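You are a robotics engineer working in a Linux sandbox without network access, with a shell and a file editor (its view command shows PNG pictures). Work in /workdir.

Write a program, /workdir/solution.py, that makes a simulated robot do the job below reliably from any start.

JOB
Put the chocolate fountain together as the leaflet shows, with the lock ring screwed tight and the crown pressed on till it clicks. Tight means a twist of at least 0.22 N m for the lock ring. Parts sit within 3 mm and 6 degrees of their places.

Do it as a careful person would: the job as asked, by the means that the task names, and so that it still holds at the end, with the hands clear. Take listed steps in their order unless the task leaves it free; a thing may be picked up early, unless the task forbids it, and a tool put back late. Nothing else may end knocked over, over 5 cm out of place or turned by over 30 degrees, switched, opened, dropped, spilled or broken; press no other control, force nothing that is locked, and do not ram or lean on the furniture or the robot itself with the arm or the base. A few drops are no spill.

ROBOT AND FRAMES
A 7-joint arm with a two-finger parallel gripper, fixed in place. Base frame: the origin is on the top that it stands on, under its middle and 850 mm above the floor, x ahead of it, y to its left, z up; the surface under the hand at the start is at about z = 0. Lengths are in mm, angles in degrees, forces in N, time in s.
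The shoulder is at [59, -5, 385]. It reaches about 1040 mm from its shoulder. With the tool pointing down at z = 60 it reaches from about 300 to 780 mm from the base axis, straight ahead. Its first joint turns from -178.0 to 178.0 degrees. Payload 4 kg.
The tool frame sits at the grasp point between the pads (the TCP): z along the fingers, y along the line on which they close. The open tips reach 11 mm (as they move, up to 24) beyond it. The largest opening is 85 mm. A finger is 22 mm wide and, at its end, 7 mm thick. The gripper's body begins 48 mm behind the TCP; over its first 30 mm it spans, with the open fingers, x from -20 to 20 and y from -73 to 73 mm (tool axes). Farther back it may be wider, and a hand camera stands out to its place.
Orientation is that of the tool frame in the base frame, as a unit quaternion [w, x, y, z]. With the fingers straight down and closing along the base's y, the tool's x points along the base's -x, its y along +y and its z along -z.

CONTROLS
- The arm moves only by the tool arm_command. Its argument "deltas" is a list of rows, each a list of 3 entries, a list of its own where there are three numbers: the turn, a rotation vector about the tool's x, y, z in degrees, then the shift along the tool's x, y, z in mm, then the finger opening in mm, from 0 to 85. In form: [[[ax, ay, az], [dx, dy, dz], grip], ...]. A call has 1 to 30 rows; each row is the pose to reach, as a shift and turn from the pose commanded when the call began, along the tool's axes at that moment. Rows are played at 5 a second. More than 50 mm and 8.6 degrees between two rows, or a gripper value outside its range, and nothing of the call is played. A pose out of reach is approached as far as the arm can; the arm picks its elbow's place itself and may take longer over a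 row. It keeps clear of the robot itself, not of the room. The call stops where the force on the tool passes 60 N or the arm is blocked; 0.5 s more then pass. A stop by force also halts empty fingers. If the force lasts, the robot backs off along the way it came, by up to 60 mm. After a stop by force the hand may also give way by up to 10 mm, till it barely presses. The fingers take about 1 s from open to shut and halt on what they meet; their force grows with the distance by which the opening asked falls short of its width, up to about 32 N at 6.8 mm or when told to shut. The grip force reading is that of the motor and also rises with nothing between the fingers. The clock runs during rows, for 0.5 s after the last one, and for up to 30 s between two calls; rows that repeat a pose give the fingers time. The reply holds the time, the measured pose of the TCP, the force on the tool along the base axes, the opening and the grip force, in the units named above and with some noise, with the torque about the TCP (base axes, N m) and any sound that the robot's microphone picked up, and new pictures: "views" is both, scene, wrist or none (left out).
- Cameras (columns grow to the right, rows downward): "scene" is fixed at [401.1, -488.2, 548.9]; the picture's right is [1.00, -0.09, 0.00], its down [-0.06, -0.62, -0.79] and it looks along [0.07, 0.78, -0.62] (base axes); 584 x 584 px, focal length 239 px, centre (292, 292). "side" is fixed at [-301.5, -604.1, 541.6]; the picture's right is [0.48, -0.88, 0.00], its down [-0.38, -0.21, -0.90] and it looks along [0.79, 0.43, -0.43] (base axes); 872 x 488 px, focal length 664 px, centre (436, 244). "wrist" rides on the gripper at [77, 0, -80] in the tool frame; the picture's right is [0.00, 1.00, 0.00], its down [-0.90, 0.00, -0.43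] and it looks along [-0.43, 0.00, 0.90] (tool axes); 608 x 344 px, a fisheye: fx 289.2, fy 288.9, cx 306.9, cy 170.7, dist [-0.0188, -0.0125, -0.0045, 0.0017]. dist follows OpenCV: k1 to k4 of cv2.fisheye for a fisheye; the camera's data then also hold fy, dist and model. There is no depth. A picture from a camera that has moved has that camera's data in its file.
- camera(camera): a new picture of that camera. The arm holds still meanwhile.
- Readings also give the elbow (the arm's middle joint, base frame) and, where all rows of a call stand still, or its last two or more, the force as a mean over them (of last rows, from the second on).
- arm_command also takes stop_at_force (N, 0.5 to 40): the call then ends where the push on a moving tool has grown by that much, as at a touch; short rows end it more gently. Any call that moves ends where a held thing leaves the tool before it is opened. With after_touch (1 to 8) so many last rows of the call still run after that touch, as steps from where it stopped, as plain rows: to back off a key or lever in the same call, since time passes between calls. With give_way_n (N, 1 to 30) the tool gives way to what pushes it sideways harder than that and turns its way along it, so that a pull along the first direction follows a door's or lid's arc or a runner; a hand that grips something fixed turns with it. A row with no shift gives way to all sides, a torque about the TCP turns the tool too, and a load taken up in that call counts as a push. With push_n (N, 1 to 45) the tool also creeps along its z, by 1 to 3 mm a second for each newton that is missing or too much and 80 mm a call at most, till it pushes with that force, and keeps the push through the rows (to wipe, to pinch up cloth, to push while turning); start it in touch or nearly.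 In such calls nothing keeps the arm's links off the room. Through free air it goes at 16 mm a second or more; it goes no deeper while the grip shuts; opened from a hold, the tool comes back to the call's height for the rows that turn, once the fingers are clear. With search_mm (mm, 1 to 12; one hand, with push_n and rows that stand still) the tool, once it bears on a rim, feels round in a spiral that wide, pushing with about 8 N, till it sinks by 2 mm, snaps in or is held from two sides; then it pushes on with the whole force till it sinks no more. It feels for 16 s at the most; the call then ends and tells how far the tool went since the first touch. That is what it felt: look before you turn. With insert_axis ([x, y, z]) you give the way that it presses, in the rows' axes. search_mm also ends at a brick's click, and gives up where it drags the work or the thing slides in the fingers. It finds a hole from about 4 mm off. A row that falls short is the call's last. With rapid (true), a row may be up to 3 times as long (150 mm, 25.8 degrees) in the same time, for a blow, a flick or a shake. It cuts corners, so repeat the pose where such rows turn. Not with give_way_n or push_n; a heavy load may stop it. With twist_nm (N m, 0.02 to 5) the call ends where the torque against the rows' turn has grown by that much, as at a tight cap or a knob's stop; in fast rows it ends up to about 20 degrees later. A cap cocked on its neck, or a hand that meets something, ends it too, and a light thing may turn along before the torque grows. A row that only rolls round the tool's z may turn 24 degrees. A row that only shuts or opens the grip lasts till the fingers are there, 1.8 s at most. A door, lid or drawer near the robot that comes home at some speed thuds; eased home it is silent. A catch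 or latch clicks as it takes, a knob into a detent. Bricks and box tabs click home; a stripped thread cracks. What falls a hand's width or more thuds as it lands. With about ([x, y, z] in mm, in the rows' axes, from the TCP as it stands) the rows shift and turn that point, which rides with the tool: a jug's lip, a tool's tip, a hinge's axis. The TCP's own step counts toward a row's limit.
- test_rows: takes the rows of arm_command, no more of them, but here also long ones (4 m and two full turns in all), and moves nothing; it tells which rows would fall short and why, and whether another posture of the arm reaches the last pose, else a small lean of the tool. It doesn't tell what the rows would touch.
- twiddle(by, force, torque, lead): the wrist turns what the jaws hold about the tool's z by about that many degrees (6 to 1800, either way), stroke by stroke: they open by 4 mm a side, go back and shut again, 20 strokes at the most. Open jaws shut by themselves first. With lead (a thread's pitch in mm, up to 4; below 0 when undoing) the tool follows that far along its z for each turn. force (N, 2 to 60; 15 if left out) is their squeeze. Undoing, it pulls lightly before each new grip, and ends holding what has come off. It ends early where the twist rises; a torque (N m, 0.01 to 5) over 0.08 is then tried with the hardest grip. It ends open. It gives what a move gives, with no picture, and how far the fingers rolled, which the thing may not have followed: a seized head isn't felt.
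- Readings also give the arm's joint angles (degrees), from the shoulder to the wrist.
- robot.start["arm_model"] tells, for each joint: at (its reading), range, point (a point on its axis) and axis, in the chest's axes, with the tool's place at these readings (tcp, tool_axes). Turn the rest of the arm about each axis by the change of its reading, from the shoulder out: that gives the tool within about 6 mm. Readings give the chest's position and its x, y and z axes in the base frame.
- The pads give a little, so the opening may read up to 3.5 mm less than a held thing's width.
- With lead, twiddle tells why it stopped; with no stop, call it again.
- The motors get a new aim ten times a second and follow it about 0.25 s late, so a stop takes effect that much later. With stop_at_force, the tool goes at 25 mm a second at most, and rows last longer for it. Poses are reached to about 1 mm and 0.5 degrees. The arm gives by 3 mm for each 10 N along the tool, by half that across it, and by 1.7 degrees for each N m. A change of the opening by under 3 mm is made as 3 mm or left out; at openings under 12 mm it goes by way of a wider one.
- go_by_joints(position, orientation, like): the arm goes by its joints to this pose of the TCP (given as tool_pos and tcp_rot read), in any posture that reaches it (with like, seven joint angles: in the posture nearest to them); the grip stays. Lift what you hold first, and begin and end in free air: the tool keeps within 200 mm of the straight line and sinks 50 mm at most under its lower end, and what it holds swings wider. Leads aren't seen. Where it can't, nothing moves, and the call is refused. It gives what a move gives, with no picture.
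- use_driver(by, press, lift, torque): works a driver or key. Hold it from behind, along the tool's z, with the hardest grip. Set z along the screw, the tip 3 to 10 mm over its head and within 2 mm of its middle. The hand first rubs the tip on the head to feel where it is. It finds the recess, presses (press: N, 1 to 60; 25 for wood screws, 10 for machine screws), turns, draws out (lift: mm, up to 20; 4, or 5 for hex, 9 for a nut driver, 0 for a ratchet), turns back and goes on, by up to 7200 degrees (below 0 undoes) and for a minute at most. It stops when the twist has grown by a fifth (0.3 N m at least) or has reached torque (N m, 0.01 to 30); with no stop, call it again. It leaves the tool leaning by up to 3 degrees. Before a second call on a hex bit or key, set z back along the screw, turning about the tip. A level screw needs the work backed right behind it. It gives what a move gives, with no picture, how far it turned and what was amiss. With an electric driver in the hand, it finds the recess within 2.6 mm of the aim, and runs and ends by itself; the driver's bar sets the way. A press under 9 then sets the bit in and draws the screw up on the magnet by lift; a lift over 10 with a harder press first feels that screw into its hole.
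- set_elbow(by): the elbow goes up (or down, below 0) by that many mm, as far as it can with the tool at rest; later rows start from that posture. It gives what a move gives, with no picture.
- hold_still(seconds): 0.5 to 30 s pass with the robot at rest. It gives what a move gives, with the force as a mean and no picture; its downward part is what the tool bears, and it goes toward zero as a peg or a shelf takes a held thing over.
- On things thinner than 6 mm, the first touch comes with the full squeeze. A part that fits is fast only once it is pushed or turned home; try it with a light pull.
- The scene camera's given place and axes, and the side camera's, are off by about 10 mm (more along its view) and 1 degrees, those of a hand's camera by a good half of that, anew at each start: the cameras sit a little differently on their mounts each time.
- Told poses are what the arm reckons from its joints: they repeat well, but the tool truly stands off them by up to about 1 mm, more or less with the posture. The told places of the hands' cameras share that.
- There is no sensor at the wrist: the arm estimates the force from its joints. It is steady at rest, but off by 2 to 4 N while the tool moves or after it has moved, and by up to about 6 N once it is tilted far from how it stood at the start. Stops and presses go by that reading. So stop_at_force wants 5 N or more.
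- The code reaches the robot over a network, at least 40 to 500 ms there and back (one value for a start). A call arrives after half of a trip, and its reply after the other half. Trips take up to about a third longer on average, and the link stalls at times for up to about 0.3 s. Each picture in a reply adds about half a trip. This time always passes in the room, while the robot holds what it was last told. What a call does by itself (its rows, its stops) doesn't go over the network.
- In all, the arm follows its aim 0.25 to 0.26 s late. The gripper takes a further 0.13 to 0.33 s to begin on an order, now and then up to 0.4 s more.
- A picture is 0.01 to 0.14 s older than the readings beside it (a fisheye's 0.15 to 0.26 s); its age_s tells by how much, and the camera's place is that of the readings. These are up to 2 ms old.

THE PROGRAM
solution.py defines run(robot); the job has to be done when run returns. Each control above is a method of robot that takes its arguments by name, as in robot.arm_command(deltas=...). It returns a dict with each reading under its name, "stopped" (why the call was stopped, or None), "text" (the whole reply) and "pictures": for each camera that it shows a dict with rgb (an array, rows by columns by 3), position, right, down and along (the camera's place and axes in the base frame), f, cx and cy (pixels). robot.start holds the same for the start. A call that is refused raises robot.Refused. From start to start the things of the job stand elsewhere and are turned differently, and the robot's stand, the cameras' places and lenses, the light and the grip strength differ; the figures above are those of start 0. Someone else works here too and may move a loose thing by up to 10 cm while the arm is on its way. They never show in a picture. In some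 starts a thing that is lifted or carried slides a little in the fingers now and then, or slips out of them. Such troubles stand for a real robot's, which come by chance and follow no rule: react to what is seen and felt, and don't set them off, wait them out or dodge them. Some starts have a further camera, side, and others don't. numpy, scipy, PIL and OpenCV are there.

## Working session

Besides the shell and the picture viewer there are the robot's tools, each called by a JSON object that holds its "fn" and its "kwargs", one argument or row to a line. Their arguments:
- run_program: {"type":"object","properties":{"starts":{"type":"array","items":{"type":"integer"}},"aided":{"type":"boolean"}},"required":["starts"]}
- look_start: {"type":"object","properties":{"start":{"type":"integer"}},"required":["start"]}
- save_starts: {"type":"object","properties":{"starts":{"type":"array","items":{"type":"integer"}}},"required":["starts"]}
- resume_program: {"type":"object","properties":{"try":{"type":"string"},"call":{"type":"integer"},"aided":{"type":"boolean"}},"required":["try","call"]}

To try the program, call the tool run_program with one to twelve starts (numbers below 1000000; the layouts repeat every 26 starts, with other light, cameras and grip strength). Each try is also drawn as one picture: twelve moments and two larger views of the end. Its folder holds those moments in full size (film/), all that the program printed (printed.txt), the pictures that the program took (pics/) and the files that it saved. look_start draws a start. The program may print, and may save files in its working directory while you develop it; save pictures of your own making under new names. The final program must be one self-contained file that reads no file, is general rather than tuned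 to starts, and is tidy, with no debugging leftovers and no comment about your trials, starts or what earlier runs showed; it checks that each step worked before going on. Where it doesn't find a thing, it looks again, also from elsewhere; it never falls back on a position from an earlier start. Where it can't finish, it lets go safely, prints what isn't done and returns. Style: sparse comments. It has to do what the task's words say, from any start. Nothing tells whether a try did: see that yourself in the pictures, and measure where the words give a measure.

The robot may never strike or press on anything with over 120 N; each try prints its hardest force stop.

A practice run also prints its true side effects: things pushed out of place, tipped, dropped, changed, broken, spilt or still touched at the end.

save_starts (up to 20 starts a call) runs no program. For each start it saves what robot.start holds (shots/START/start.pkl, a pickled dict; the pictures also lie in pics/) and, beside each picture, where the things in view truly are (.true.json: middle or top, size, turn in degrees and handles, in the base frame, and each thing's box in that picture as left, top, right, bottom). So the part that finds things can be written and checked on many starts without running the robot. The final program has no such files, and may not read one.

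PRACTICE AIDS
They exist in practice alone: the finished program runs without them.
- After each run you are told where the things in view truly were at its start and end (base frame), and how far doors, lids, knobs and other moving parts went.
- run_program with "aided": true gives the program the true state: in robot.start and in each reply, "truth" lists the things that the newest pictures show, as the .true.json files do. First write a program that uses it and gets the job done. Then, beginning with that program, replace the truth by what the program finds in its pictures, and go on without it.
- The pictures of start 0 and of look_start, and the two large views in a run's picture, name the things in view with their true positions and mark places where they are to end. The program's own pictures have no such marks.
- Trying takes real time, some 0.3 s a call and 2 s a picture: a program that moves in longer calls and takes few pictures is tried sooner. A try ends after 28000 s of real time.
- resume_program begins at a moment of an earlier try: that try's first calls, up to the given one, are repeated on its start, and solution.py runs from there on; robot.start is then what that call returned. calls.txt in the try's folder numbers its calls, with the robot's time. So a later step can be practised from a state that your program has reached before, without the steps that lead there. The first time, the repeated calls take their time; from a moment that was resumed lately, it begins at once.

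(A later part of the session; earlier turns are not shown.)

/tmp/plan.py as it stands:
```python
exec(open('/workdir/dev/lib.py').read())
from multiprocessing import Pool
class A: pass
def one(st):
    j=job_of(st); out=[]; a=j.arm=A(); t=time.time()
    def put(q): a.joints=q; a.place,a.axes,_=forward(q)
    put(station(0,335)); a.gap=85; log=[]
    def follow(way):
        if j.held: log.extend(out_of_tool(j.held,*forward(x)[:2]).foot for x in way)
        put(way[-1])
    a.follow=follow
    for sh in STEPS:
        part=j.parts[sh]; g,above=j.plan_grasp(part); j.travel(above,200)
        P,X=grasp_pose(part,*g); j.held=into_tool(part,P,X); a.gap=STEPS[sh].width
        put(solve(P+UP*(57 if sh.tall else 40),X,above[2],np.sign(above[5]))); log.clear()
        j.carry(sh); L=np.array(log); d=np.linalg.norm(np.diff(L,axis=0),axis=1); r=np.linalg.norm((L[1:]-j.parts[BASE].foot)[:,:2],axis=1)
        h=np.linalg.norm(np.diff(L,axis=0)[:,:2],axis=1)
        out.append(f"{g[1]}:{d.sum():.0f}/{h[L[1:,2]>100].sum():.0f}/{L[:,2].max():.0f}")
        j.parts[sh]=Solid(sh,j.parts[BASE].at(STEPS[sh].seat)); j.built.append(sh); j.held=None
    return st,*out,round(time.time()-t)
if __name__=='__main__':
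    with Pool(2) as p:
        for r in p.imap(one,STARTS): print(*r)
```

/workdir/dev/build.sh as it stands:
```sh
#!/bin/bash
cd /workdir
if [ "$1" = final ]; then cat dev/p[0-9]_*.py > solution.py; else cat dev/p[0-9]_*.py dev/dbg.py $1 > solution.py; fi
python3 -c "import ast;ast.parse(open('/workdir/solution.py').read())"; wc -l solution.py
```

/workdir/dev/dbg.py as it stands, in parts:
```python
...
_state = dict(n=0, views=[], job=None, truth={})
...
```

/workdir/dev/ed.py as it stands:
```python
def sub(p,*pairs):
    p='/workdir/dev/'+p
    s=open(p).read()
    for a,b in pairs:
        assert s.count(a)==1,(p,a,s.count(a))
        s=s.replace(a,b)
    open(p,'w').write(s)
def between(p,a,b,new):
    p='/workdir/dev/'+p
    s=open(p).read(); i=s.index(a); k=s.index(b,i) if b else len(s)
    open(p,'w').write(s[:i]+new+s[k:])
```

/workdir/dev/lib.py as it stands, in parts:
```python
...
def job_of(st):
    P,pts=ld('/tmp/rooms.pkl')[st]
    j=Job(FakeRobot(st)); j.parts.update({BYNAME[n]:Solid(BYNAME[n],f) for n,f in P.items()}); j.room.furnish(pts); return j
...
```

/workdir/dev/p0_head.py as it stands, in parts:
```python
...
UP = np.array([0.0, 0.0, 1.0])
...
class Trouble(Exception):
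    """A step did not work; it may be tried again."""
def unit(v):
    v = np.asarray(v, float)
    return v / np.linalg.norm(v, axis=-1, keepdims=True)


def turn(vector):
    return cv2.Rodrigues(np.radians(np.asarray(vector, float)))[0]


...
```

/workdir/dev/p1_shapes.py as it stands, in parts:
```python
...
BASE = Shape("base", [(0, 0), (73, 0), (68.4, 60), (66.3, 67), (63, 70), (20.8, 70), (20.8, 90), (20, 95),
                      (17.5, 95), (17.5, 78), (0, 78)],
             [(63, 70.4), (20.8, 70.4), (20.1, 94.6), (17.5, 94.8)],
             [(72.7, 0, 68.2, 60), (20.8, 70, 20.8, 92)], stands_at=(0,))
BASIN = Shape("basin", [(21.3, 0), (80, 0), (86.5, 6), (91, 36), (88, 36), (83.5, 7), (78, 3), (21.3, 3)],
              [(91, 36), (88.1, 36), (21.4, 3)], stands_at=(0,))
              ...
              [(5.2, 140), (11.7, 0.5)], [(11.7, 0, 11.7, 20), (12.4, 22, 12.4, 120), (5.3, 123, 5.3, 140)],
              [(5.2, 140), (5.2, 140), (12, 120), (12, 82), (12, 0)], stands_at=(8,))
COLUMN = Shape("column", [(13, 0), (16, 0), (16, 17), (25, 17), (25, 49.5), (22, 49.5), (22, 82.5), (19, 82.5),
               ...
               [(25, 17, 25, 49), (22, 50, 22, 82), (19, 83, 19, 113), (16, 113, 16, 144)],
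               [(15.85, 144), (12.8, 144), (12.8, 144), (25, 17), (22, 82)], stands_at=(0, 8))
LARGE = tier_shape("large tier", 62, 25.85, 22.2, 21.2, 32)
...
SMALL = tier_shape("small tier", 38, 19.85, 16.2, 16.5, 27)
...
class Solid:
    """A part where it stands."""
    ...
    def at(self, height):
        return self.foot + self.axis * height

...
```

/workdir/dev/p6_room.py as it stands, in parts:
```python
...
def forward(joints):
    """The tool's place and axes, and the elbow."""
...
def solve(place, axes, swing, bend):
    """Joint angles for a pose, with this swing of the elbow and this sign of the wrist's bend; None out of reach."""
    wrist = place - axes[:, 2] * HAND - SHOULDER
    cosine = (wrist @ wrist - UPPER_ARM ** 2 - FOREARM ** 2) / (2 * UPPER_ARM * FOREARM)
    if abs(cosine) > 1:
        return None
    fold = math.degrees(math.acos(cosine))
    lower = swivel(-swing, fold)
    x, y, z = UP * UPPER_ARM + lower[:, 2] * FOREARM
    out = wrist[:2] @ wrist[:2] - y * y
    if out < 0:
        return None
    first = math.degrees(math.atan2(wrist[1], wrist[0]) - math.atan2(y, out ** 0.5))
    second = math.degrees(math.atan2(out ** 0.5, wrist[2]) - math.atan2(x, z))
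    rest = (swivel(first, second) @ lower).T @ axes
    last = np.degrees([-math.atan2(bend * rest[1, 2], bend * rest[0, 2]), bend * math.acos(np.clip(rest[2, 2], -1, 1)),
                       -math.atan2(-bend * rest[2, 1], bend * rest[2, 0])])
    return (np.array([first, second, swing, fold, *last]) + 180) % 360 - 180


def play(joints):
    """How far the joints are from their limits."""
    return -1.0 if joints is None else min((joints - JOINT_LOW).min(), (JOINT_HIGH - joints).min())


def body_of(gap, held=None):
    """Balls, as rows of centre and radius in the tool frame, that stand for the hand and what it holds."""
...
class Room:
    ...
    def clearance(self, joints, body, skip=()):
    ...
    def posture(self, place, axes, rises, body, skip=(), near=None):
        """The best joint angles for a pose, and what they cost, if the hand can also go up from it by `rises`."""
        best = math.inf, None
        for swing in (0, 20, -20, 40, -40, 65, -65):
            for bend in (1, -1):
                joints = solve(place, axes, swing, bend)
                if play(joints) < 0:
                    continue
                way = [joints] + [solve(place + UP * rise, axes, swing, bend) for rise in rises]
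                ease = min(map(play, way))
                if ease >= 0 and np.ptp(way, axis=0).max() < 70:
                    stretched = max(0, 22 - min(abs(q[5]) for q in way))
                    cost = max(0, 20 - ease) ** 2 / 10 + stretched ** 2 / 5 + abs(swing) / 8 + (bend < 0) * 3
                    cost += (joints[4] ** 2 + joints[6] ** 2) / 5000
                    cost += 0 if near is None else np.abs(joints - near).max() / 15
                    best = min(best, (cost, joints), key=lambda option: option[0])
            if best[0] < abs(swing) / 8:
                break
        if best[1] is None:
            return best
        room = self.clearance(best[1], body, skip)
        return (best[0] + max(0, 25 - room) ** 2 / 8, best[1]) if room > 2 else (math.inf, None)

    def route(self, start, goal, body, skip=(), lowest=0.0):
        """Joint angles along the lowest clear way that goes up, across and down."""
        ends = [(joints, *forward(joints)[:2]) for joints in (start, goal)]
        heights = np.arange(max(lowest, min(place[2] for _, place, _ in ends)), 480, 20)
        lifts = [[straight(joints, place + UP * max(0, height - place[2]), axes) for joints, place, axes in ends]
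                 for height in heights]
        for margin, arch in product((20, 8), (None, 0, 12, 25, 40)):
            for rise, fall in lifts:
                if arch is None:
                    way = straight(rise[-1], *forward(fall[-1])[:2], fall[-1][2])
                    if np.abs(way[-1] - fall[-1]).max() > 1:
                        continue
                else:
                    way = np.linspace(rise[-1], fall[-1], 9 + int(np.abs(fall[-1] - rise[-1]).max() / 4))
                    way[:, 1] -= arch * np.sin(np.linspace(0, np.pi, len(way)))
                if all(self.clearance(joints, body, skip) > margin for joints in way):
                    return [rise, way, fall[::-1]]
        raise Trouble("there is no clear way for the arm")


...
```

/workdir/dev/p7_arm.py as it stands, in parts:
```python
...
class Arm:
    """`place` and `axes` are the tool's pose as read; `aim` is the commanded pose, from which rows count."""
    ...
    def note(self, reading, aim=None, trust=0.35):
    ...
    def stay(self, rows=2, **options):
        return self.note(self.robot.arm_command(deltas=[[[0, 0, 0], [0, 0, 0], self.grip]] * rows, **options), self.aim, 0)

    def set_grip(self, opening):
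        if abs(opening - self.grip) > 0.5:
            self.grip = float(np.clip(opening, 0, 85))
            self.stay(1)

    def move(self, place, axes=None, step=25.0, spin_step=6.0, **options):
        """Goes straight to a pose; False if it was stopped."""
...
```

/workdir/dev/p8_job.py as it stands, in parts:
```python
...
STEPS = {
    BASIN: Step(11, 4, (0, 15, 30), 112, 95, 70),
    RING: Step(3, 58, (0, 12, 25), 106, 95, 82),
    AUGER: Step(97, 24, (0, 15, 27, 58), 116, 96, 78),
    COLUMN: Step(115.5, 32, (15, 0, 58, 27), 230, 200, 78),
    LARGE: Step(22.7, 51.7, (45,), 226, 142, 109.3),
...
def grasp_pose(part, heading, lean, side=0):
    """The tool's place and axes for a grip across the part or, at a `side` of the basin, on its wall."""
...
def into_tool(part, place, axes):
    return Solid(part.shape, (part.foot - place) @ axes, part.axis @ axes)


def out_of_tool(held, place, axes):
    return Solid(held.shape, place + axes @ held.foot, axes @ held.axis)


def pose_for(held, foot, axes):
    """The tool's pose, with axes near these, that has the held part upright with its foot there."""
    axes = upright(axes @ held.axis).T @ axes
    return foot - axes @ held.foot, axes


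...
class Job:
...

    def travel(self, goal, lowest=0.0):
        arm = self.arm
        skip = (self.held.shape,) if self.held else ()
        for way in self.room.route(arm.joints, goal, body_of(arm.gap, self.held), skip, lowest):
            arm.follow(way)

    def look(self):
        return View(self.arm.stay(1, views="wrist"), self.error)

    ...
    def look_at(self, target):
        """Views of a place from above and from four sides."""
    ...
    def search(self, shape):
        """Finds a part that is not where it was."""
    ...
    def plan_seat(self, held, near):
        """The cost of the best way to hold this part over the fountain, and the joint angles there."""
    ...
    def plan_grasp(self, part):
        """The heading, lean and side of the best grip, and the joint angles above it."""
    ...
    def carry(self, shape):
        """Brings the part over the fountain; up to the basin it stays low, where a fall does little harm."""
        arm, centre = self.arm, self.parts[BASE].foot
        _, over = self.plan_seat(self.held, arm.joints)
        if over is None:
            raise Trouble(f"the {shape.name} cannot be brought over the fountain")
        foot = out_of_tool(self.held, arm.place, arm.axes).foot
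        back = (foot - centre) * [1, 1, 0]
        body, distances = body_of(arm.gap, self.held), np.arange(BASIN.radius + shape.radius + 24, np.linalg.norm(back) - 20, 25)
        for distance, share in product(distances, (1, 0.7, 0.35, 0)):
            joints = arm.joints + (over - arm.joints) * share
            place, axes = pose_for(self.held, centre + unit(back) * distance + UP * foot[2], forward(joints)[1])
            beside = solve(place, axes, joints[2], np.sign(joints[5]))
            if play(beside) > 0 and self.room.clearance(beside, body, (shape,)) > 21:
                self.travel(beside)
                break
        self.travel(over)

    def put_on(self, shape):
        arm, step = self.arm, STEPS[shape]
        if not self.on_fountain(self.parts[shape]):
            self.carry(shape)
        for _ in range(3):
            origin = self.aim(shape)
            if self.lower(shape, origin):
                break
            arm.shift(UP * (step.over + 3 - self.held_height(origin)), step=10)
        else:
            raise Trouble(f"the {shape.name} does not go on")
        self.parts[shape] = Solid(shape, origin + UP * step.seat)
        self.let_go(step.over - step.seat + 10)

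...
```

```bash
cd /workdir; python3 - <<'E'
exec(open('/workdir/dev/ed.py').read())
sub('p6_room.py',
 ("skip=(), lowest=0.0):","skip=(), lowest=0.0, highest=480.0):"),
 ("for _, place, _ in ends)), 480, 20)","for _, place, _ in ends)), highest, 20)"),
 ("product((20, 8), (None, 0, 12, 25, 40))","product((20, 8), (None, 0, 12, 25, 40) if highest > 200 else (None,))"),
 ("""        raise Trouble("there is no clear way for the arm")\n""","        return None\n"))
sub('p8_job.py',("""    def travel(self, goal, lowest=0.0):
        arm = self.arm
        skip = (self.held.shape,) if self.held else ()
        for way in self.room.route(arm.joints, goal, body_of(arm.gap, self.held), skip, lowest):
            arm.follow(way)
""","""    def travel(self, goal, lowest=0.0):
        skip = (self.held.shape,) if self.held else ()
        ways = self.room.route(self.arm.joints, goal, body_of(self.arm.gap, self.held), skip, lowest)
        if ways is None:
            raise Trouble("there is no clear way for the arm")
        for way in ways:
            self.arm.follow(way)
"""))
between('p8_job.py',"        foot = out_of_tool(self.held, arm.place, arm.axes).foot\n        back","    def put_on","""        foot = out_of_tool(self.held, arm.place, arm.axes).foot
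        back, body = (foot - centre) * [1, 1, 0], body_of(arm.gap, self.held)
        distances = np.arange(BASIN.radius + shape.radius + 24, np.linalg.norm(back) - 20, 30)
        for distance, aside, share in product(distances, (0, 20, -20, 40, -40), (1, 0.7, 0.35, 0)):
            joints = arm.joints + (over - arm.joints) * share
            goal = centre + turn(UP * aside) @ unit(back) * distance + UP * foot[2]
            beside = solve(*pose_for(self.held, goal, forward(joints)[1]), joints[2], np.sign(joints[5]))
            if play(beside) > 0 and self.room.clearance(beside, body, (shape,)) > 21:
                ways = self.room.route(arm.joints, beside, body, (shape,), highest=arm.place[2] + 45, arches=())
                if ways:
                    for way in ways:
                        arm.follow(way)
                    break
        self.travel(over)

""")
sub('p6_room.py',("highest=480.0):","highest=480.0, arches=(0, 12, 25, 40)):"),("(None, 0, 12, 25, 40) if highest > 200 else (None,))","(None, *arches))"))
E
timeout 570 python3 /tmp/plan.py
```

```text
0 0:256/193/137 0:314/144/141 15:401/127/141 58:475/140/255 45:387/187/251 45:572/165/251 45:936/183/402 12:501/169/257 6
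1 0:267/204/137 25:255/146/140 15:405/127/141 58:481/140/255 45:379/178/251 45:546/165/251 35:522/183/275 0:762/139/282 7
2 0:257/194/136 12:414/322/165 58:407/127/140 15:322/140/254 45:391/191/250 45:556/165/250 45:614/183/274 12:414/169/256 6
3 0:251/188/137 25:262/152/141 58:403/127/141 15:317/140/255 45:375/174/251 45:517/165/251 45:499/153/275 25:532/139/257 5
4 0:266/203/137 25:264/154/141 15:399/127/141 58:470/140/255 45:375/175/251 45:524/165/251 45:743/183/421 12:509/169/257 7
5 0:277/196/137 0:398/204/141 27:411/127/141 58:482/140/255 45:371/170/251 45:594/165/251 35:502/153/275 38:318/133/257 7
6 0:263/200/137 25:255/146/140 15:403/127/141 58:474/140/255 45:395/194/251 45:561/165/251 45:419/183/275 0:604/169/282 7
7 0:259/196/137 25:312/144/142 15:400/127/141 15:360/140/255 45:390/190/251 45:566/165/251 45:626/183/275 0:699/169/282 7
8 0:265/202/136 0:397/144/140 15:401/127/140 58:480/140/254 45:376/176/250 45:621/165/250 35:423/153/274 0:620/169/281 7
9 0:273/210/136 25:264/153/140 15:412/127/140 58:477/140/254 45:380/179/250 45:508/165/250 45:535/183/274 12:498/169/256 7
10 0:254/191/136 12:509/144/140 15:397/127/140 58:479/140/254 45:381/181/250 45:545/165/250 45:949/213/421 0:431/167/281 8
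11 0:257/193/137 0:438/174/141 15:402/127/141 58:472/140/255 45:381/180/251 45:531/165/251 45:441/153/282 25:331/147/257 7
12 0:380/206/161 0:288/176/143 58:408/127/141 15:293/155/255 45:371/171/251 45:518/165/251 45:584/153/275 25:608/169/257 6
13 0:298/206/136 25:275/163/142 58:415/127/140 58:499/140/254 45:355/154/250 45:614/178/321 45:487/153/274 12:479/169/256 7
14 0:263/200/137 0:297/186/141 15:405/127/141 58:477/140/255 45:361/161/251 45:566/165/251 45:499/153/275 12:542/169/257 6
```

```bash
cd /workdir; cat > /tmp/p1.py <<'E'
exec(open('/tmp/plan.py').read().split("if __name__")[0])
for st in (0,4,10):
    j=job_of(st)
    for sh in list(STEPS)[:6]: j.parts[sh]=Solid(sh,j.parts[BASE].at(STEPS[sh].seat)); j.built.append(sh)
    part=j.parts[SMALL]; g,above=j.plan_grasp(part); held=into_tool(part,*grasp_pose(part,*g))
    print(part.foot,g,above,j.plan_seat(held,above))
E
python3 /tmp/p1.py
```

```text
[707.4   52.5    0.96] (90, 45, 0) [-15.07  75.68   0.    47.61 -44.62  76.44 123.87] (np.float64(7.400018182266901), array([-54.93,  38.21,   0.  ,  86.83, -35.55,  85.72, 137.69]))
[609.62 -64.16   0.53] (90, 45, 0) [-27.9   69.46   0.    64.07 -40.16  75.69 138.61] (np.float64(6.461358203207981), array([-54.63,  37.28,   0.  ,  88.68, -35.75,  84.83, 138.03]))
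[777.78 -37.97   0.89] (60, 45, 0) [-21.2   72.56   0.    55.71 -55.06  58.48 114.46] (np.float64(6.9308115813595315), array([-58.91,  37.36,   0.  ,  88.68, -38.69,  81.97, 134.37]))
```

```bash
cd /workdir; cat > /tmp/p1.py <<'E'
exec(open('/tmp/plan.py').read().split("if __name__")[0])
for st in (0,10):
    j=job_of(st); a=j.arm=A()
    for sh in list(STEPS)[:6]: j.parts[sh]=Solid(sh,j.parts[BASE].at(STEPS[sh].seat)); j.built.append(sh)
    def put(q): a.joints=q; a.place,a.axes,_=forward(q)
    def follow(way):
        print(len(way),forward(way[-1])[0],way[-1],min(j.room.clearance(q,body_of(a.gap,j.held),(SMALL,)) for q in way)); put(way[-1])
    a.follow=follow; sh=SMALL
    part=j.parts[SMALL]; g,above=j.plan_grasp(part)
    P,X=grasp_pose(part,*g); j.held=into_tool(part,P,X); a.gap=STEPS[sh].width
    put(solve(P+UP*40,X,above[2],np.sign(above[5]))); j.carry(sh); print(j.parts[BASE].foot)
    over=j.plan_seat(j.held,a.joints)[1]; print(j.room.clearance(over,body_of(a.gap,j.held),(SMALL,)), j.room.fixed[0])
E
python3 /tmp/p1.py
```

```text
2 [707.4   44.51  82.51] [-15.07  77.23   0.    46.93 -44.77  75.82 124.5 ] 40.46146804127329
15 [ 615.66 -205.49   83.07] [-39.72  74.81   0.    53.11 -40.43  78.95 133.65] 21.289890607300354
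2 [ 615.66 -205.49   83.07] [-39.72  74.81   0.    53.11 -40.43  78.95 133.65] 21.28989060730024
20 [ 615.66 -205.49  443.07] [-39.72  54.19   0.    30.16 -43.39 112.09 104.81] 21.289890607300364
11 [ 432.29 -217.99  443.07] [-54.93  30.72   0.    74.91 -36.27 101.5  126.31] 30.773696852619935
8 [ 432.29 -217.99  316.11] [-54.93  38.21   0.    86.83 -35.55  85.72 137.69] -10.107306464368605
[ 435.02 -210.48    0.56]
-10.107306464368492 (array([[-1., -0., -0.],
       [-0., -1., -0.],
       [-0., -0., -1.],
       [ 1.,  0.,  0.],
       [ 0.,  1.,  0.],
       [ 0.,  0.,  1.]]), array([-381.1,  508.2, -528.9,  421.1, -468.2,  568.9]))
2 [773.78 -44.89  82.44] [-21.2   74.11   0.    55.11 -55.55  57.93 115.38] 60.720221563399264
12 [ 641.9  -207.54   82.41] [-40.04  70.5    0.    64.95 -50.01  65.33 130.52] 29.29198320853993
2 [ 641.9  -207.54   82.41] [-40.04  70.5    0.    64.95 -50.01  65.33 130.52] 29.29198320853993
21 [ 641.9  -207.54  462.41] [-40.04  46.04   0.    43.17 -44.63  97.65  96.58] 29.29198320853993
12 [ 432.53 -246.74  462.41] [-58.91  28.92   0.    74.3  -38.92  99.85 120.12] 25.420929107337997
9 [ 432.53 -246.74  315.52] [-58.91  37.36   0.    88.68 -38.69  81.97 134.37] 2.714433075400052
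[ 436.53 -239.82   -0.03]
2.714433075400052 (array([[-1., -0., -0.],
       [-0., -1., -0.],
       [-0., -0., -1.],
       [ 1.,  0.,  0.],
       [ 0.,  1.,  0.],
       [ 0.,  0.,  1.]]), array([-381. ,  510.1, -527.3,  421. , -470.1,  567.3]))
```

```bash
cd /workdir; python3 - <<'E'
exec(open('/workdir/dev/ed.py').read())
sub('p6_room.py',
 ("best = min(best, (cost, joints), key","best = min(best, (cost, way), key"),
 ("""        room = self.clearance(best[1], body, skip)
        return (best[0] + max(0, 25 - room) ** 2 / 8, best[1]) if room > 2 else (math.inf, None)""",
"""        cost, way = best
        room = min(self.clearance(way[0], body, skip), self.clearance(way[-1], body, skip) - 12)
        return (cost + max(0, 25 - room) ** 2 / 8, way[0]) if room > 2 else (math.inf, None)"""))
E
timeout 570 python3 /tmp/plan.py
```

```text
0 0:256/193/137 0:314/144/141 15:401/127/141 58:475/140/255 45:387/187/251 45:572/165/251 45:936/183/402 12:501/169/257 8
1 0:267/204/137 25:255/146/140 15:405/127/141 58:481/140/255 45:379/178/251 45:546/165/251 35:522/183/275 0:762/139/282 9
2 0:257/194/136 12:414/322/165 58:407/127/140 15:322/140/254 45:391/191/250 45:556/165/250 45:614/183/274 12:414/169/256 7
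3 0:251/188/137 25:262/152/141 58:403/127/141 15:317/140/255 45:375/174/251 45:517/165/251 45:499/153/275 25:532/139/257 7
4 0:266/203/137 25:264/154/141 15:399/127/141 58:470/140/255 45:375/175/251 45:524/165/251 45:427/183/275 12:509/169/257 8
5 0:277/196/137 0:398/204/141 27:411/127/141 58:482/140/255 45:371/170/251 45:594/165/251 35:502/153/275 38:318/133/257 9
6 0:263/200/137 25:255/146/140 15:403/127/141 58:474/140/255 45:395/194/251 45:561/165/251 45:419/183/275 0:604/169/282 9
7 0:259/196/137 25:312/144/142 15:400/127/141 15:360/140/255 45:390/190/251 45:566/165/251 45:626/183/275 0:699/169/282 9
8 0:265/202/136 0:397/144/140 15:401/127/140 58:480/140/254 45:376/176/250 45:621/165/250 35:423/153/274 0:620/169/281 9
9 0:273/210/136 25:264/153/140 15:412/127/140 58:477/140/254 45:380/179/250 45:508/165/250 45:535/183/274 12:498/169/256 9
10 0:254/191/136 0:509/174/140 15:397/127/140 58:479/140/254 45:381/181/250 45:545/165/250 45:571/213/274 0:431/167/281 9
11 0:257/193/137 0:438/174/141 15:402/127/141 58:472/140/255 45:381/180/251 45:531/165/251 45:441/153/282 25:331/147/257 9
12 0:380/206/161 0:288/176/143 58:408/127/141 15:293/155/255 45:371/171/251 45:518/165/251 45:584/153/275 25:608/169/257 7
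13 0:298/206/136 25:275/163/142 58:415/127/140 58:499/140/254 45:355/154/250 45:614/178/321 45:487/153/274 12:479/169/256 8
14 0:263/200/137 0:297/186/141 15:405/127/141 58:477/140/255 45:361/161/251 45:566/165/251 45:499/153/275 12:542/169/257 8
```

```bash
cd /workdir; python3 - <<'E'
exec(open('/workdir/dev/ed.py').read())
sub('p1_shapes.py',("stands_at=(8,))","stands_at=(0, 8))"))
E
cat > dev/drop.py <<'E'


# ---- practice harness: lets parts go on purpose, to try out the recovery
import random as _rnd
_R = _rnd.SystemRandom()
_order = list(STEPS)
_plan = {}
def _schedule(first_weights, later=1.0, crossing=0.75):
    first = _R.choices(range(8), first_weights)[0]
    for k, sh in enumerate(_order):
        if k == first or (k > first and _R.random() < later):
            _plan[sh] = ('r', _R.uniform(18, 125 + 45 * (sh is BASIN))) if _R.random() < crossing else ('z', _R.uniform(0.3, 1.0) * STEPS[sh].over)
    print('PLAN', [(s.name, k, round(v)) for s, (k, v) in _plan.items()])
_follow0 = Arm.follow
def _follow(self, way):
    j = _state['job']
    if j.held and j.held.shape in _plan and len(way) > 1:
        sh = j.held.shape; kind, value = _plan[sh]
        fine = np.vstack([np.linspace(a, b, 4, endpoint=False) for a, b in zip(way, way[1:])] + [way[-1:]])
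        feet = np.array([out_of_tool(j.held, *forward(q)[:2]).foot for q in fine])
        hit = np.linalg.norm((feet - j.parts[BASE].foot)[:, :2], axis=1) < value if kind == 'r' else feet[:, 2] > value
        if hit.any():
            k = int(hit.argmax()); k0 = max(0, k - 8); del _plan[sh]
            _follow0(self, fine[:k0 + 1])
            ahead = unit(feet[min(k + 1, len(feet) - 1)] - feet[max(k0 - 1, 0)])
            rows = [[[0, 0, 0], (ahead @ self.axes * 13 * n).tolist(), self.grip if n < 1 else min(85, self.gap + 7)] for n in (1, 2, 3, 4)]
            self.grip = rows[-1][2]
            self.note(self.robot.arm_command(deltas=rows)); self.stay(5)
            print('DROPPED', sh.name, kind, round(value), 'rel', feet[k] - j.parts[BASE].foot)
            _state['dropped'] = feet[k]
            raise Trouble('dropped on purpose')
    _follow0(self, way)
Arm.follow = _follow
E
cat > dev/drop_collect.py <<'E'
_schedule([1, 1, 1.2, 1.2, 2, 2, 2, 2])
_rec0 = Job.recover
class _Stop(Exception): pass
def _rec(self, shape):
    at = _state.pop('dropped', None)
    if at is None: return _rec0(self, shape)
    self.held = None
    self.arm.set_grip(85); self.arm.move(self.arm.place * [1, 1, 0] + UP * max(300, self.arm.place[2] + 10))
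    del self.parts[shape]
    n = len(_state['views']); self.look_at(at * [1, 1, 0] + UP * 60)
    t = [t for k, t in _state['truth'].items() if shape.name.split()[0] in k][0]
    print('OUTCOME', shape.name, 'views', n, len(_state['views']), 'from', at - self.parts[BASE].foot, 'to', np.array(t['centre']) - self.parts[BASE].foot, 'tilt', t['tilt'], t['foot_top_z'], 'base', self.parts[BASE].foot)
    _state['views'][n]['drop'] = dict(shape=shape.name, at=at, last=len(_state['views']), parts={s.name: (p.foot, p.axis) for s, p in self.parts.items()}, built=[s.name for s in self.built], truth=t)
    if t['tilt'] > 4 or t['foot_top_z'][0] > 4: raise _Stop()
    self.parts[shape] = Solid(shape, [*t['centre'][:2], 0]); self.search(shape)
Job.recover = _rec
E
dev/build.sh "dev/drop.py dev/drop_collect.py"
```

```text
1370 solution.py
```

{"fn": "run_program", "kwargs": {
  "starts": [0,1,2,3,4,5,6,7,8,9,10,12],
  "aided": true
}}

```text
start 0: the program ran to its end; ended at 279 s after 153 calls; force stops 0; side effects: none; picture: runs/024_start0/film.png
truly, at the start (base frame, mm): fountain base middle [436.0, -216.0, 48.0], turned -3.0 degrees; fountain basin middle [244.0, -194.0, 18.0], turned 3.0 degrees; fountain auger middle [100.0, -263.0, 78.0], turned 0.0 degrees; fountain column middle [100.0, -173.0, 80.0], turned 0.0 degrees; large fountain tier middle [623.0, -203.0, 18.0], turned 5.0 degrees; medium fountain tier middle [796.0, -299.0, 16.0], turned 49.0 degrees; small fountain tier middle [712.0, 51.0, 14.0], turned 169.0 degrees; lock ring middle [533.0, -74.0, 8.0], turned -160.0 degrees; fountain crown middle [767.0, -184.0, 12.0], turned -83.0 degrees; fountain leaflet middle [392.0, 107.0, 133.0], turned 0.0 degrees
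truly, at the end (base frame, mm): fountain base middle [436.0, -216.0, 48.0], turned -3.0 degrees; fountain basin middle [437.0, -212.0, 88.0], turned -16.0 degrees; fountain auger middle [100.0, -263.0, 78.0], turned 0.0 degrees; fountain column middle [100.0, -173.0, 80.0], turned 0.0 degrees; large fountain tier middle [623.0, -203.0, 18.0], turned 5.0 degrees; medium fountain tier middle [796.0, -299.0, 16.0], turned 49.0 degrees; small fountain tier middle [712.0, 51.0, 14.0], turned 169.0 degrees; lock ring middle [534.0, -139.0, 9.0], turned 60.0 degrees; fountain crown middle [767.0, -184.0, 12.0], turned -83.0 degrees; fountain leaflet middle [392.0, 107.0, 133.0], turned 0.0 degrees

start 1: the program ran to its end; ended at 525 s after 255 calls; force stops 0; side effects: none; picture: runs/024_start1/film.png
truly, at the start (base frame, mm): fountain base middle [442.0, -225.0, 48.0], turned 4.0 degrees; fountain basin middle [240.0, -190.0, 18.0], turned 0.0 degrees; fountain auger middle [100.0, -263.0, 78.0], turned 0.0 degrees; fountain column middle [100.0, -173.0, 80.0], turned 0.0 degrees; large fountain tier middle [620.0, -220.0, 18.0], turned -2.0 degrees; medium fountain tier middle [784.0, -264.0, 17.0], turned 137.0 degrees; small fountain tier middle [677.0, -85.0, 16.0], turned -59.0 degrees; lock ring middle [419.0, -77.0, 7.0], turned 102.0 degrees; fountain crown middle [761.0, 30.0, 10.0], turned 12.0 degrees; cake pillar middle [27.0, -213.0, 70.0], turned 0.0 degrees; yellow sugar rose middle [6.0, -273.0, 30.0], turned 0.0 degrees; cake pillar middle [-25.0, -213.0, 70.0], turned 0.0 degrees; yellow sugar rose middle [-55.0, -273.0, 30.0], turned 0.0 degrees; star topper middle [-86.0, -212.0, 54.0], turned 0.0 degrees; pink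 sugar rose middle [-114.0, -273.0, 30.0], turned 0.0 degrees
truly, at the end (base frame, mm):

start 2: the program ran to its end; ended at 406 s after 187 calls; force stops 0; side effects: none; picture: runs/024_start2/film.png
truly, at the start (base frame, mm): fountain base middle [618.0, 23.0, 48.0], turned -177.0 degrees; fountain basin middle [805.0, 69.0, 18.0], turned -178.0 degrees; fountain auger middle [950.0, 113.0, 78.0], turned 180.0 degrees; fountain column middle [759.0, -97.0, 72.0], turned 1.0 degrees; large fountain tier middle [438.0, 83.0, 18.0], turned 180.0 degrees; medium fountain tier middle [277.0, 118.0, 17.0], turned 27.0 degrees; small fountain tier middle [327.0, -148.0, 14.0], turned -73.0 degrees; lock ring middle [454.0, -28.0, 9.0], turned -94.0 degrees; fountain crown middle [376.0, -24.0, 12.0], turned 88.0 degrees
truly, at the end (base frame, mm): fountain base middle [617.0, 23.0, 48.0], turned -177.0 degrees; fountain basin middle [618.0, 19.0, 88.0], turned 163.0 degrees; fountain auger middle [618.0, 19.0, 148.0], turned 120.0 degrees; fountain column middle [612.0, -109.0, 23.0], turned 99.0 degrees; large fountain tier middle [438.0, 83.0, 18.0], turned 180.0 degrees; medium fountain tier middle [277.0, 118.0, 17.0], turned 27.0 degrees; small fountain tier middle [327.0, -148.0, 14.0], turned -73.0 degrees; lock ring middle [618.0, 19.0, 80.0], turned 177.0 degrees; fountain crown middle [376.0, -24.0, 12.0], turned 88.0 degrees; fountain leaflet middle [694.0, -256.0, 133.0], turned 178.0 degrees

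start 3: the program ran to its end; ended at 619 s after 288 calls; force stops 0; side effects: none; picture: runs/024_start3/film.png
truly, at the start (base frame, mm): fountain base middle [612.0, 160.0, 48.0], turned -178.0 degrees; fountain basin middle [799.0, 175.0, 18.0], turned -178.0 degrees; fountain auger middle [950.0, 213.0, 78.0], turned 180.0 degrees; fountain column middle [667.0, -14.0, 72.0], turned 140.0 degrees; large fountain tier middle [444.0, 202.0, 18.0], turned -105.0 degrees; medium fountain tier middle [299.0, 199.0, 17.0], turned 179.0 degrees; small fountain tier middle [423.0, -15.0, 15.0], turned -1.0 degrees; lock ring middle [547.0, 19.0, 7.0], turned 115.0 degrees; fountain crown middle [311.0, 83.0, 12.0], turned 57.0 degrees
truly, at the end (base frame, mm): fountain base middle [612.0, 160.0, 48.0], turned -178.0 degrees; fountain basin middle [613.0, 156.0, 88.0], turned -156.0 degrees; fountain auger middle [613.0, 156.0, 148.0], turned -119.0 degrees; fountain column middle [612.0, 156.0, 150.0], turned 158.0 degrees; large fountain tier middle [612.0, 157.0, 126.0], turned -85.0 degrees; medium fountain tier middle [613.0, 156.0, 160.0], turned -162.0 degrees; small fountain tier middle [542.0, 156.0, 121.0], turned 77.0 degrees; lock ring middle [613.0, 156.0, 80.0], turned 107.0 degrees; fountain crown middle [311.0, 83.0, 12.0], turned 57.0 degrees; fountain leaflet middle [608.0, -169.0, 133.0], turned -180.0 degrees

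start 4: the program ran to its end; ended at 273 s after 154 calls; force stops 0; side effects: none; picture: runs/024_start4/film.png
truly, at the start (base frame, mm): fountain base middle [433.0, -206.0, 48.0], turned 2.0 degrees; fountain basin middle [238.0, -144.0, 18.0], turned -1.0 degrees; fountain auger middle [100.0, -263.0, 78.0], turned 0.0 degrees; fountain column middle [100.0, -173.0, 80.0], turned 0.0 degrees; large fountain tier middle [605.0, -232.0, 18.0], turned 172.0 degrees; medium fountain tier middle [755.0, -228.0, 17.0], turned -2.0 degrees; small fountain tier middle [609.0, -65.0, 15.0], turned 95.0 degrees; lock ring middle [407.0, -50.0, 7.0], turned -25.0 degrees; fountain crown middle [762.0, -119.0, 12.0], turned -109.0 degrees; fountain leaflet middle [364.0, 132.0, 133.0], turned 0.0 degrees
truly, at the end (base frame, mm): fountain base middle [433.0, -206.0, 48.0], turned 2.0 degrees; fountain basin middle [433.0, -202.0, 88.0], turned -44.0 degrees; fountain auger middle [100.0, -263.0, 78.0], turned 0.0 degrees; fountain column middle [100.0, -173.0, 80.0], turned 0.0 degrees; large fountain tier middle [605.0, -232.0, 18.0], turned 172.0 degrees; medium fountain tier middle [755.0, -228.0, 17.0], turned -2.0 degrees; small fountain tier middle [609.0, -65.0, 15.0], turned 95.0 degrees; lock ring middle [428.0, -85.0, 7.0], turned 36.0 degrees; fountain crown middle [762.0, -119.0, 12.0], turned -109.0 degrees; fountain leaflet middle [364.0, 132.0, 133.0], turned 0.0 degrees

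start 5: the program ran to its end; ended at 443 s after 189 calls; force stops 0; side effects: none; picture: runs/024_start5/film.png
truly, at the start (base frame, mm): fountain base middle [395.0, -207.0, 48.0], turned 0.0 degrees; fountain basin middle [201.0, -176.0, 18.0], turned 9.0 degrees; fountain auger middle [50.0, -263.0, 78.0], turned 0.0 degrees; fountain column middle [50.0, -173.0, 80.0], turned 0.0 degrees; large fountain tier middle [562.0, -233.0, 18.0], turned 0.0 degrees; medium fountain tier middle [769.0, -238.0, 17.0], turned 135.0 degrees; small fountain tier middle [643.0, -130.0, 16.0], turned 0.0 degrees; lock ring middle [628.0, -34.0, 7.0], turned 46.0 degrees; fountain crown middle [437.0, -77.0, 10.0], turned 168.0 degrees; yellow sugar rose middle [-44.0, -273.0, 30.0], turned 0.0 degrees; cake pillar middle [-23.0, -213.0, 70.0], turned 0.0 degrees
truly, at the end (base frame, mm): fountain base middle [395.0, -207.0, 48.0], turned -2.0 degrees; fountain basin middle [395.0, -204.0, 88.0], turned 89.0 degrees; fountain auger middle [395.0, -204.0, 148.0], turned 100.0 degrees; fountain column middle [257.0, -269.0, 23.0], turned -123.0 degrees; large fountain tier middle [562.0, -233.0, 18.0], turned 0.0 degrees; medium fountain tier middle [769.0, -238.0, 17.0], turned 135.0 degrees; small fountain tier middle [643.0, -130.0, 16.0], turned 0.0 degrees; lock ring middle [395.0, -203.0, 80.0], turned 34.0 degrees; fountain crown middle [437.0, -77.0, 10.0], turned 168.0 degrees; fountain leaflet middle [352.0, 110.0, 133.0], turned 2.0 degrees

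start 6: the program ran to its end; ended at 487 s after 218 calls; force stops 0; side effects: none; picture: runs/024_start6/film.png
truly, at the start (base frame, mm): fountain base middle [437.0, -204.0, 48.0], turned -4.0 degrees; fountain basin middle [238.0, -180.0, 18.0], turned 3.0 degrees; fountain auger middle [100.0, -263.0, 78.0], turned 0.0 degrees; fountain column middle [100.0, -173.0, 80.0], turned 0.0 degrees; large fountain tier middle [630.0, -223.0, 18.0], turned -2.0 degrees; medium fountain tier middle [779.0, -189.0, 17.0], turned 176.0 degrees; small fountain tier middle [607.0, -77.0, 16.0], turned -119.0 degrees; lock ring middle [468.0, -57.0, 7.0], turned 40.0 degrees; fountain crown middle [687.0, 28.0, 10.0], turned -89.0 degrees; fountain leaflet middle [410.0, 110.0, 133.0], turned 2.0 degrees
truly, at the end (base frame, mm): fountain base middle [437.0, -204.0, 48.0], turned -6.0 degrees; fountain basin middle [437.0, -200.0, 88.0], turned 63.0 degrees; fountain auger middle [437.0, -200.0, 148.0], turned 110.0 degrees; fountain column middle [437.0, -200.0, 150.0], turned 80.0 degrees; large fountain tier middle [650.0, -225.0, 18.0], turned -177.0 degrees; medium fountain tier middle [779.0, -189.0, 17.0], turned 176.0 degrees; small fountain tier middle [607.0, -77.0, 16.0], turned -119.0 degrees; lock ring middle [437.0, -200.0, 80.0], turned 28.0 degrees; fountain crown middle [687.0, 28.0, 10.0], turned -89.0 degrees

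start 7: the program ran to its end; ended at 759 s after 333 calls; force stops 0; side effects: none; picture: runs/024_start7/film.png
truly, at the start (base frame, mm): fountain base middle [437.0, -222.0, 48.0], turned 5.0 degrees; fountain basin middle [240.0, -206.0, 18.0], turned -1.0 degrees; fountain auger middle [100.0, -263.0, 78.0], turned 0.0 degrees; fountain column middle [305.0, -40.0, 72.0], turned -1.0 degrees; large fountain tier middle [627.0, -218.0, 18.0], turned 18.0 degrees; medium fountain tier middle [781.0, -173.0, 17.0], turned 80.0 degrees; small fountain tier middle [778.0, -19.0, 14.0], turned 85.0 degrees; lock ring middle [399.0, -57.0, 7.0], turned -86.0 degrees; fountain crown middle [688.0, 6.0, 10.0], turned 10.0 degrees
truly, at the end (base frame, mm): fountain base middle [437.0, -222.0, 48.0], turned 4.0 degrees; fountain basin middle [436.0, -218.0, 88.0], turned -18.0 degrees; fountain auger middle [437.0, -218.0, 148.0], turned 102.0 degrees; fountain column middle [437.0, -219.0, 150.0], turned 35.0 degrees; large fountain tier middle [436.0, -218.0, 126.0], turned -21.0 degrees; medium fountain tier middle [436.0, -219.0, 160.0], turned 99.0 degrees; small fountain tier middle [437.0, -219.0, 191.0], turned 105.0 degrees; lock ring middle [437.0, -218.0, 80.0], turned -112.0 degrees; fountain crown middle [601.0, -9.0, 22.0], turned -123.0 degrees

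start 8: the program ran to its end; ended at 413 s after 191 calls; force stops 0; side effects: none; picture: runs/024_start8/film.png
truly, at the start (base frame, mm): fountain base middle [440.0, -234.0, 48.0], turned 6.0 degrees; fountain basin middle [241.0, -195.0, 18.0], turned -2.0 degrees; fountain auger middle [100.0, -263.0, 78.0], turned 0.0 degrees; fountain column middle [100.0, -173.0, 80.0], turned 0.0 degrees; large fountain tier middle [614.0, -241.0, 18.0], turned -2.0 degrees; medium fountain tier middle [798.0, -210.0, 17.0], turned -110.0 degrees; small fountain tier middle [655.0, -109.0, 16.0], turned -62.0 degrees; lock ring middle [392.0, -62.0, 7.0], turned 7.0 degrees; fountain crown middle [764.0, -85.0, 12.0], turned -50.0 degrees; fountain leaflet middle [351.0, 117.0, 133.0], turned 1.0 degrees
truly, at the end (base frame, mm): fountain base middle [440.0, -234.0, 48.0], turned 1.0 degrees; fountain basin middle [440.0, -230.0, 88.0], turned -29.0 degrees; fountain auger middle [440.0, -230.0, 148.0], turned 100.0 degrees; fountain column middle [225.0, -175.0, 23.0], turned 77.0 degrees; large fountain tier middle [614.0, -241.0, 18.0], turned -2.0 degrees; medium fountain tier middle [798.0, -210.0, 17.0], turned -110.0 degrees; small fountain tier middle [655.0, -109.0, 16.0], turned -62.0 degrees; lock ring middle [440.0, -230.0, 80.0], turned -87.0 degrees; fountain crown middle [764.0, -85.0, 12.0], turned -50.0 degrees

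start 9: the program ran to its end; ended at 389 s after 161 calls; force stops 0; side effects: cf basin is still touched; picture: runs/024_start9/film.png
truly, at the start (base frame, mm): fountain base middle [441.0, -176.0, 48.0], turned -173.0 degrees; fountain basin middle [234.0, -214.0, 18.0], turned 0.0 degrees; fountain auger middle [100.0, -263.0, 78.0], turned 0.0 degrees; fountain column middle [100.0, -173.0, 80.0], turned 0.0 degrees; large fountain tier middle [612.0, -233.0, 18.0], turned 0.0 degrees; medium fountain tier middle [742.0, -238.0, 17.0], turned 1.0 degrees; small fountain tier middle [751.0, -14.0, 14.0], turned 129.0 degrees; lock ring middle [583.0, -122.0, 9.0], turned 93.0 degrees; fountain crown middle [765.0, -123.0, 12.0], turned -129.0 degrees; fountain leaflet middle [386.0, 71.0, 133.0], turned -1.0 degrees; cake pillar middle [27.0, -213.0, 70.0], turned 0.0 degrees
truly, at the end (base frame, mm): fountain base middle [381.0, -214.0, 48.0], turned -173.0 degrees; fountain basin middle [430.0, -183.0, 127.0], turned 3.0 degrees; fountain auger middle [100.0, -263.0, 78.0], turned 0.0 degrees; fountain column middle [100.0, -173.0, 80.0], turned 0.0 degrees; large fountain tier middle [612.0, -233.0, 18.0], turned 0.0 degrees; medium fountain tier middle [742.0, -238.0, 17.0], turned 1.0 degrees; small fountain tier middle [751.0, -14.0, 14.0], turned 129.0 degrees; lock ring middle [583.0, -122.0, 9.0], turned 93.0 degrees; fountain crown middle [765.0, -123.0, 12.0], turned -129.0 degrees; fountain leaflet middle [386.0, 71.0, 133.0], turned -1.0 degrees

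start 10: the program ran to its end; ended at 774 s after 327 calls; force stops 0; side effects: none; picture: runs/024_start10/film.png
truly, at the start (base frame, mm): fountain base middle [436.0, -235.0, 48.0], turned -175.0 degrees; fountain basin middle [248.0, -203.0, 18.0], turned 0.0 degrees; fountain auger middle [100.0, -263.0, 78.0], turned 0.0 degrees; fountain column middle [100.0, -173.0, 80.0], turned 0.0 degrees; large fountain tier middle [615.0, -210.0, 18.0], turned -2.0 degrees; medium fountain tier middle [779.0, -204.0, 17.0], turned -63.0 degrees; small fountain tier middle [777.0, -37.0, 15.0], turned 93.0 degrees; lock ring middle [670.0, 34.0, 7.0], turned 70.0 degrees; fountain crown middle [403.0, -76.0, 10.0], turned -131.0 degrees; fountain leaflet middle [393.0, 121.0, 133.0], turned 0.0 degrees
truly, at the end (base frame, mm): fountain base middle [436.0, -235.0, 48.0], turned -176.0 degrees; fountain basin middle [437.0, -239.0, 88.0], turned -17.0 degrees; fountain auger middle [437.0, -239.0, 148.0], turned 110.0 degrees; fountain column middle [437.0, -239.0, 150.0], turned 79.0 degrees; large fountain tier middle [436.0, -239.0, 126.0], turned -42.0 degrees; medium fountain tier middle [437.0, -239.0, 160.0], turned -123.0 degrees; small fountain tier middle [437.0, -239.0, 191.0], turned 93.0 degrees; lock ring middle [436.0, -239.0, 80.0], turned 21.0 degrees; fountain crown middle [314.0, -38.0, 10.0], turned -146.0 degrees; fountain leaflet middle [393.0, 121.0, 133.0], turned 0.0 degrees

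start 12: the program ran to its end; ended at 572 s after 276 calls; force stops 0; side effects: none; picture: runs/024_start12/film.png
truly, at the start (base frame, mm): fountain base middle [604.0, 83.0, 48.0], turned -179.0 degrees; fountain basin middle [808.0, -40.0, 18.0], turned 178.0 degrees; fountain auger middle [950.0, 113.0, 78.0], turned 180.0 degrees; fountain column middle [629.0, -74.0, 72.0], turned 96.0 degrees; large fountain tier middle [433.0, 73.0, 18.0], turned 176.0 degrees; medium fountain tier middle [288.0, 113.0, 17.0], turned -82.0 degrees; small fountain tier middle [399.0, -207.0, 14.0], turned -155.0 degrees; lock ring middle [493.0, -58.0, 9.0], turned -176.0 degrees; fountain crown middle [286.0, -125.0, 10.0], turned 136.0 degrees
truly, at the end (base frame, mm):
```

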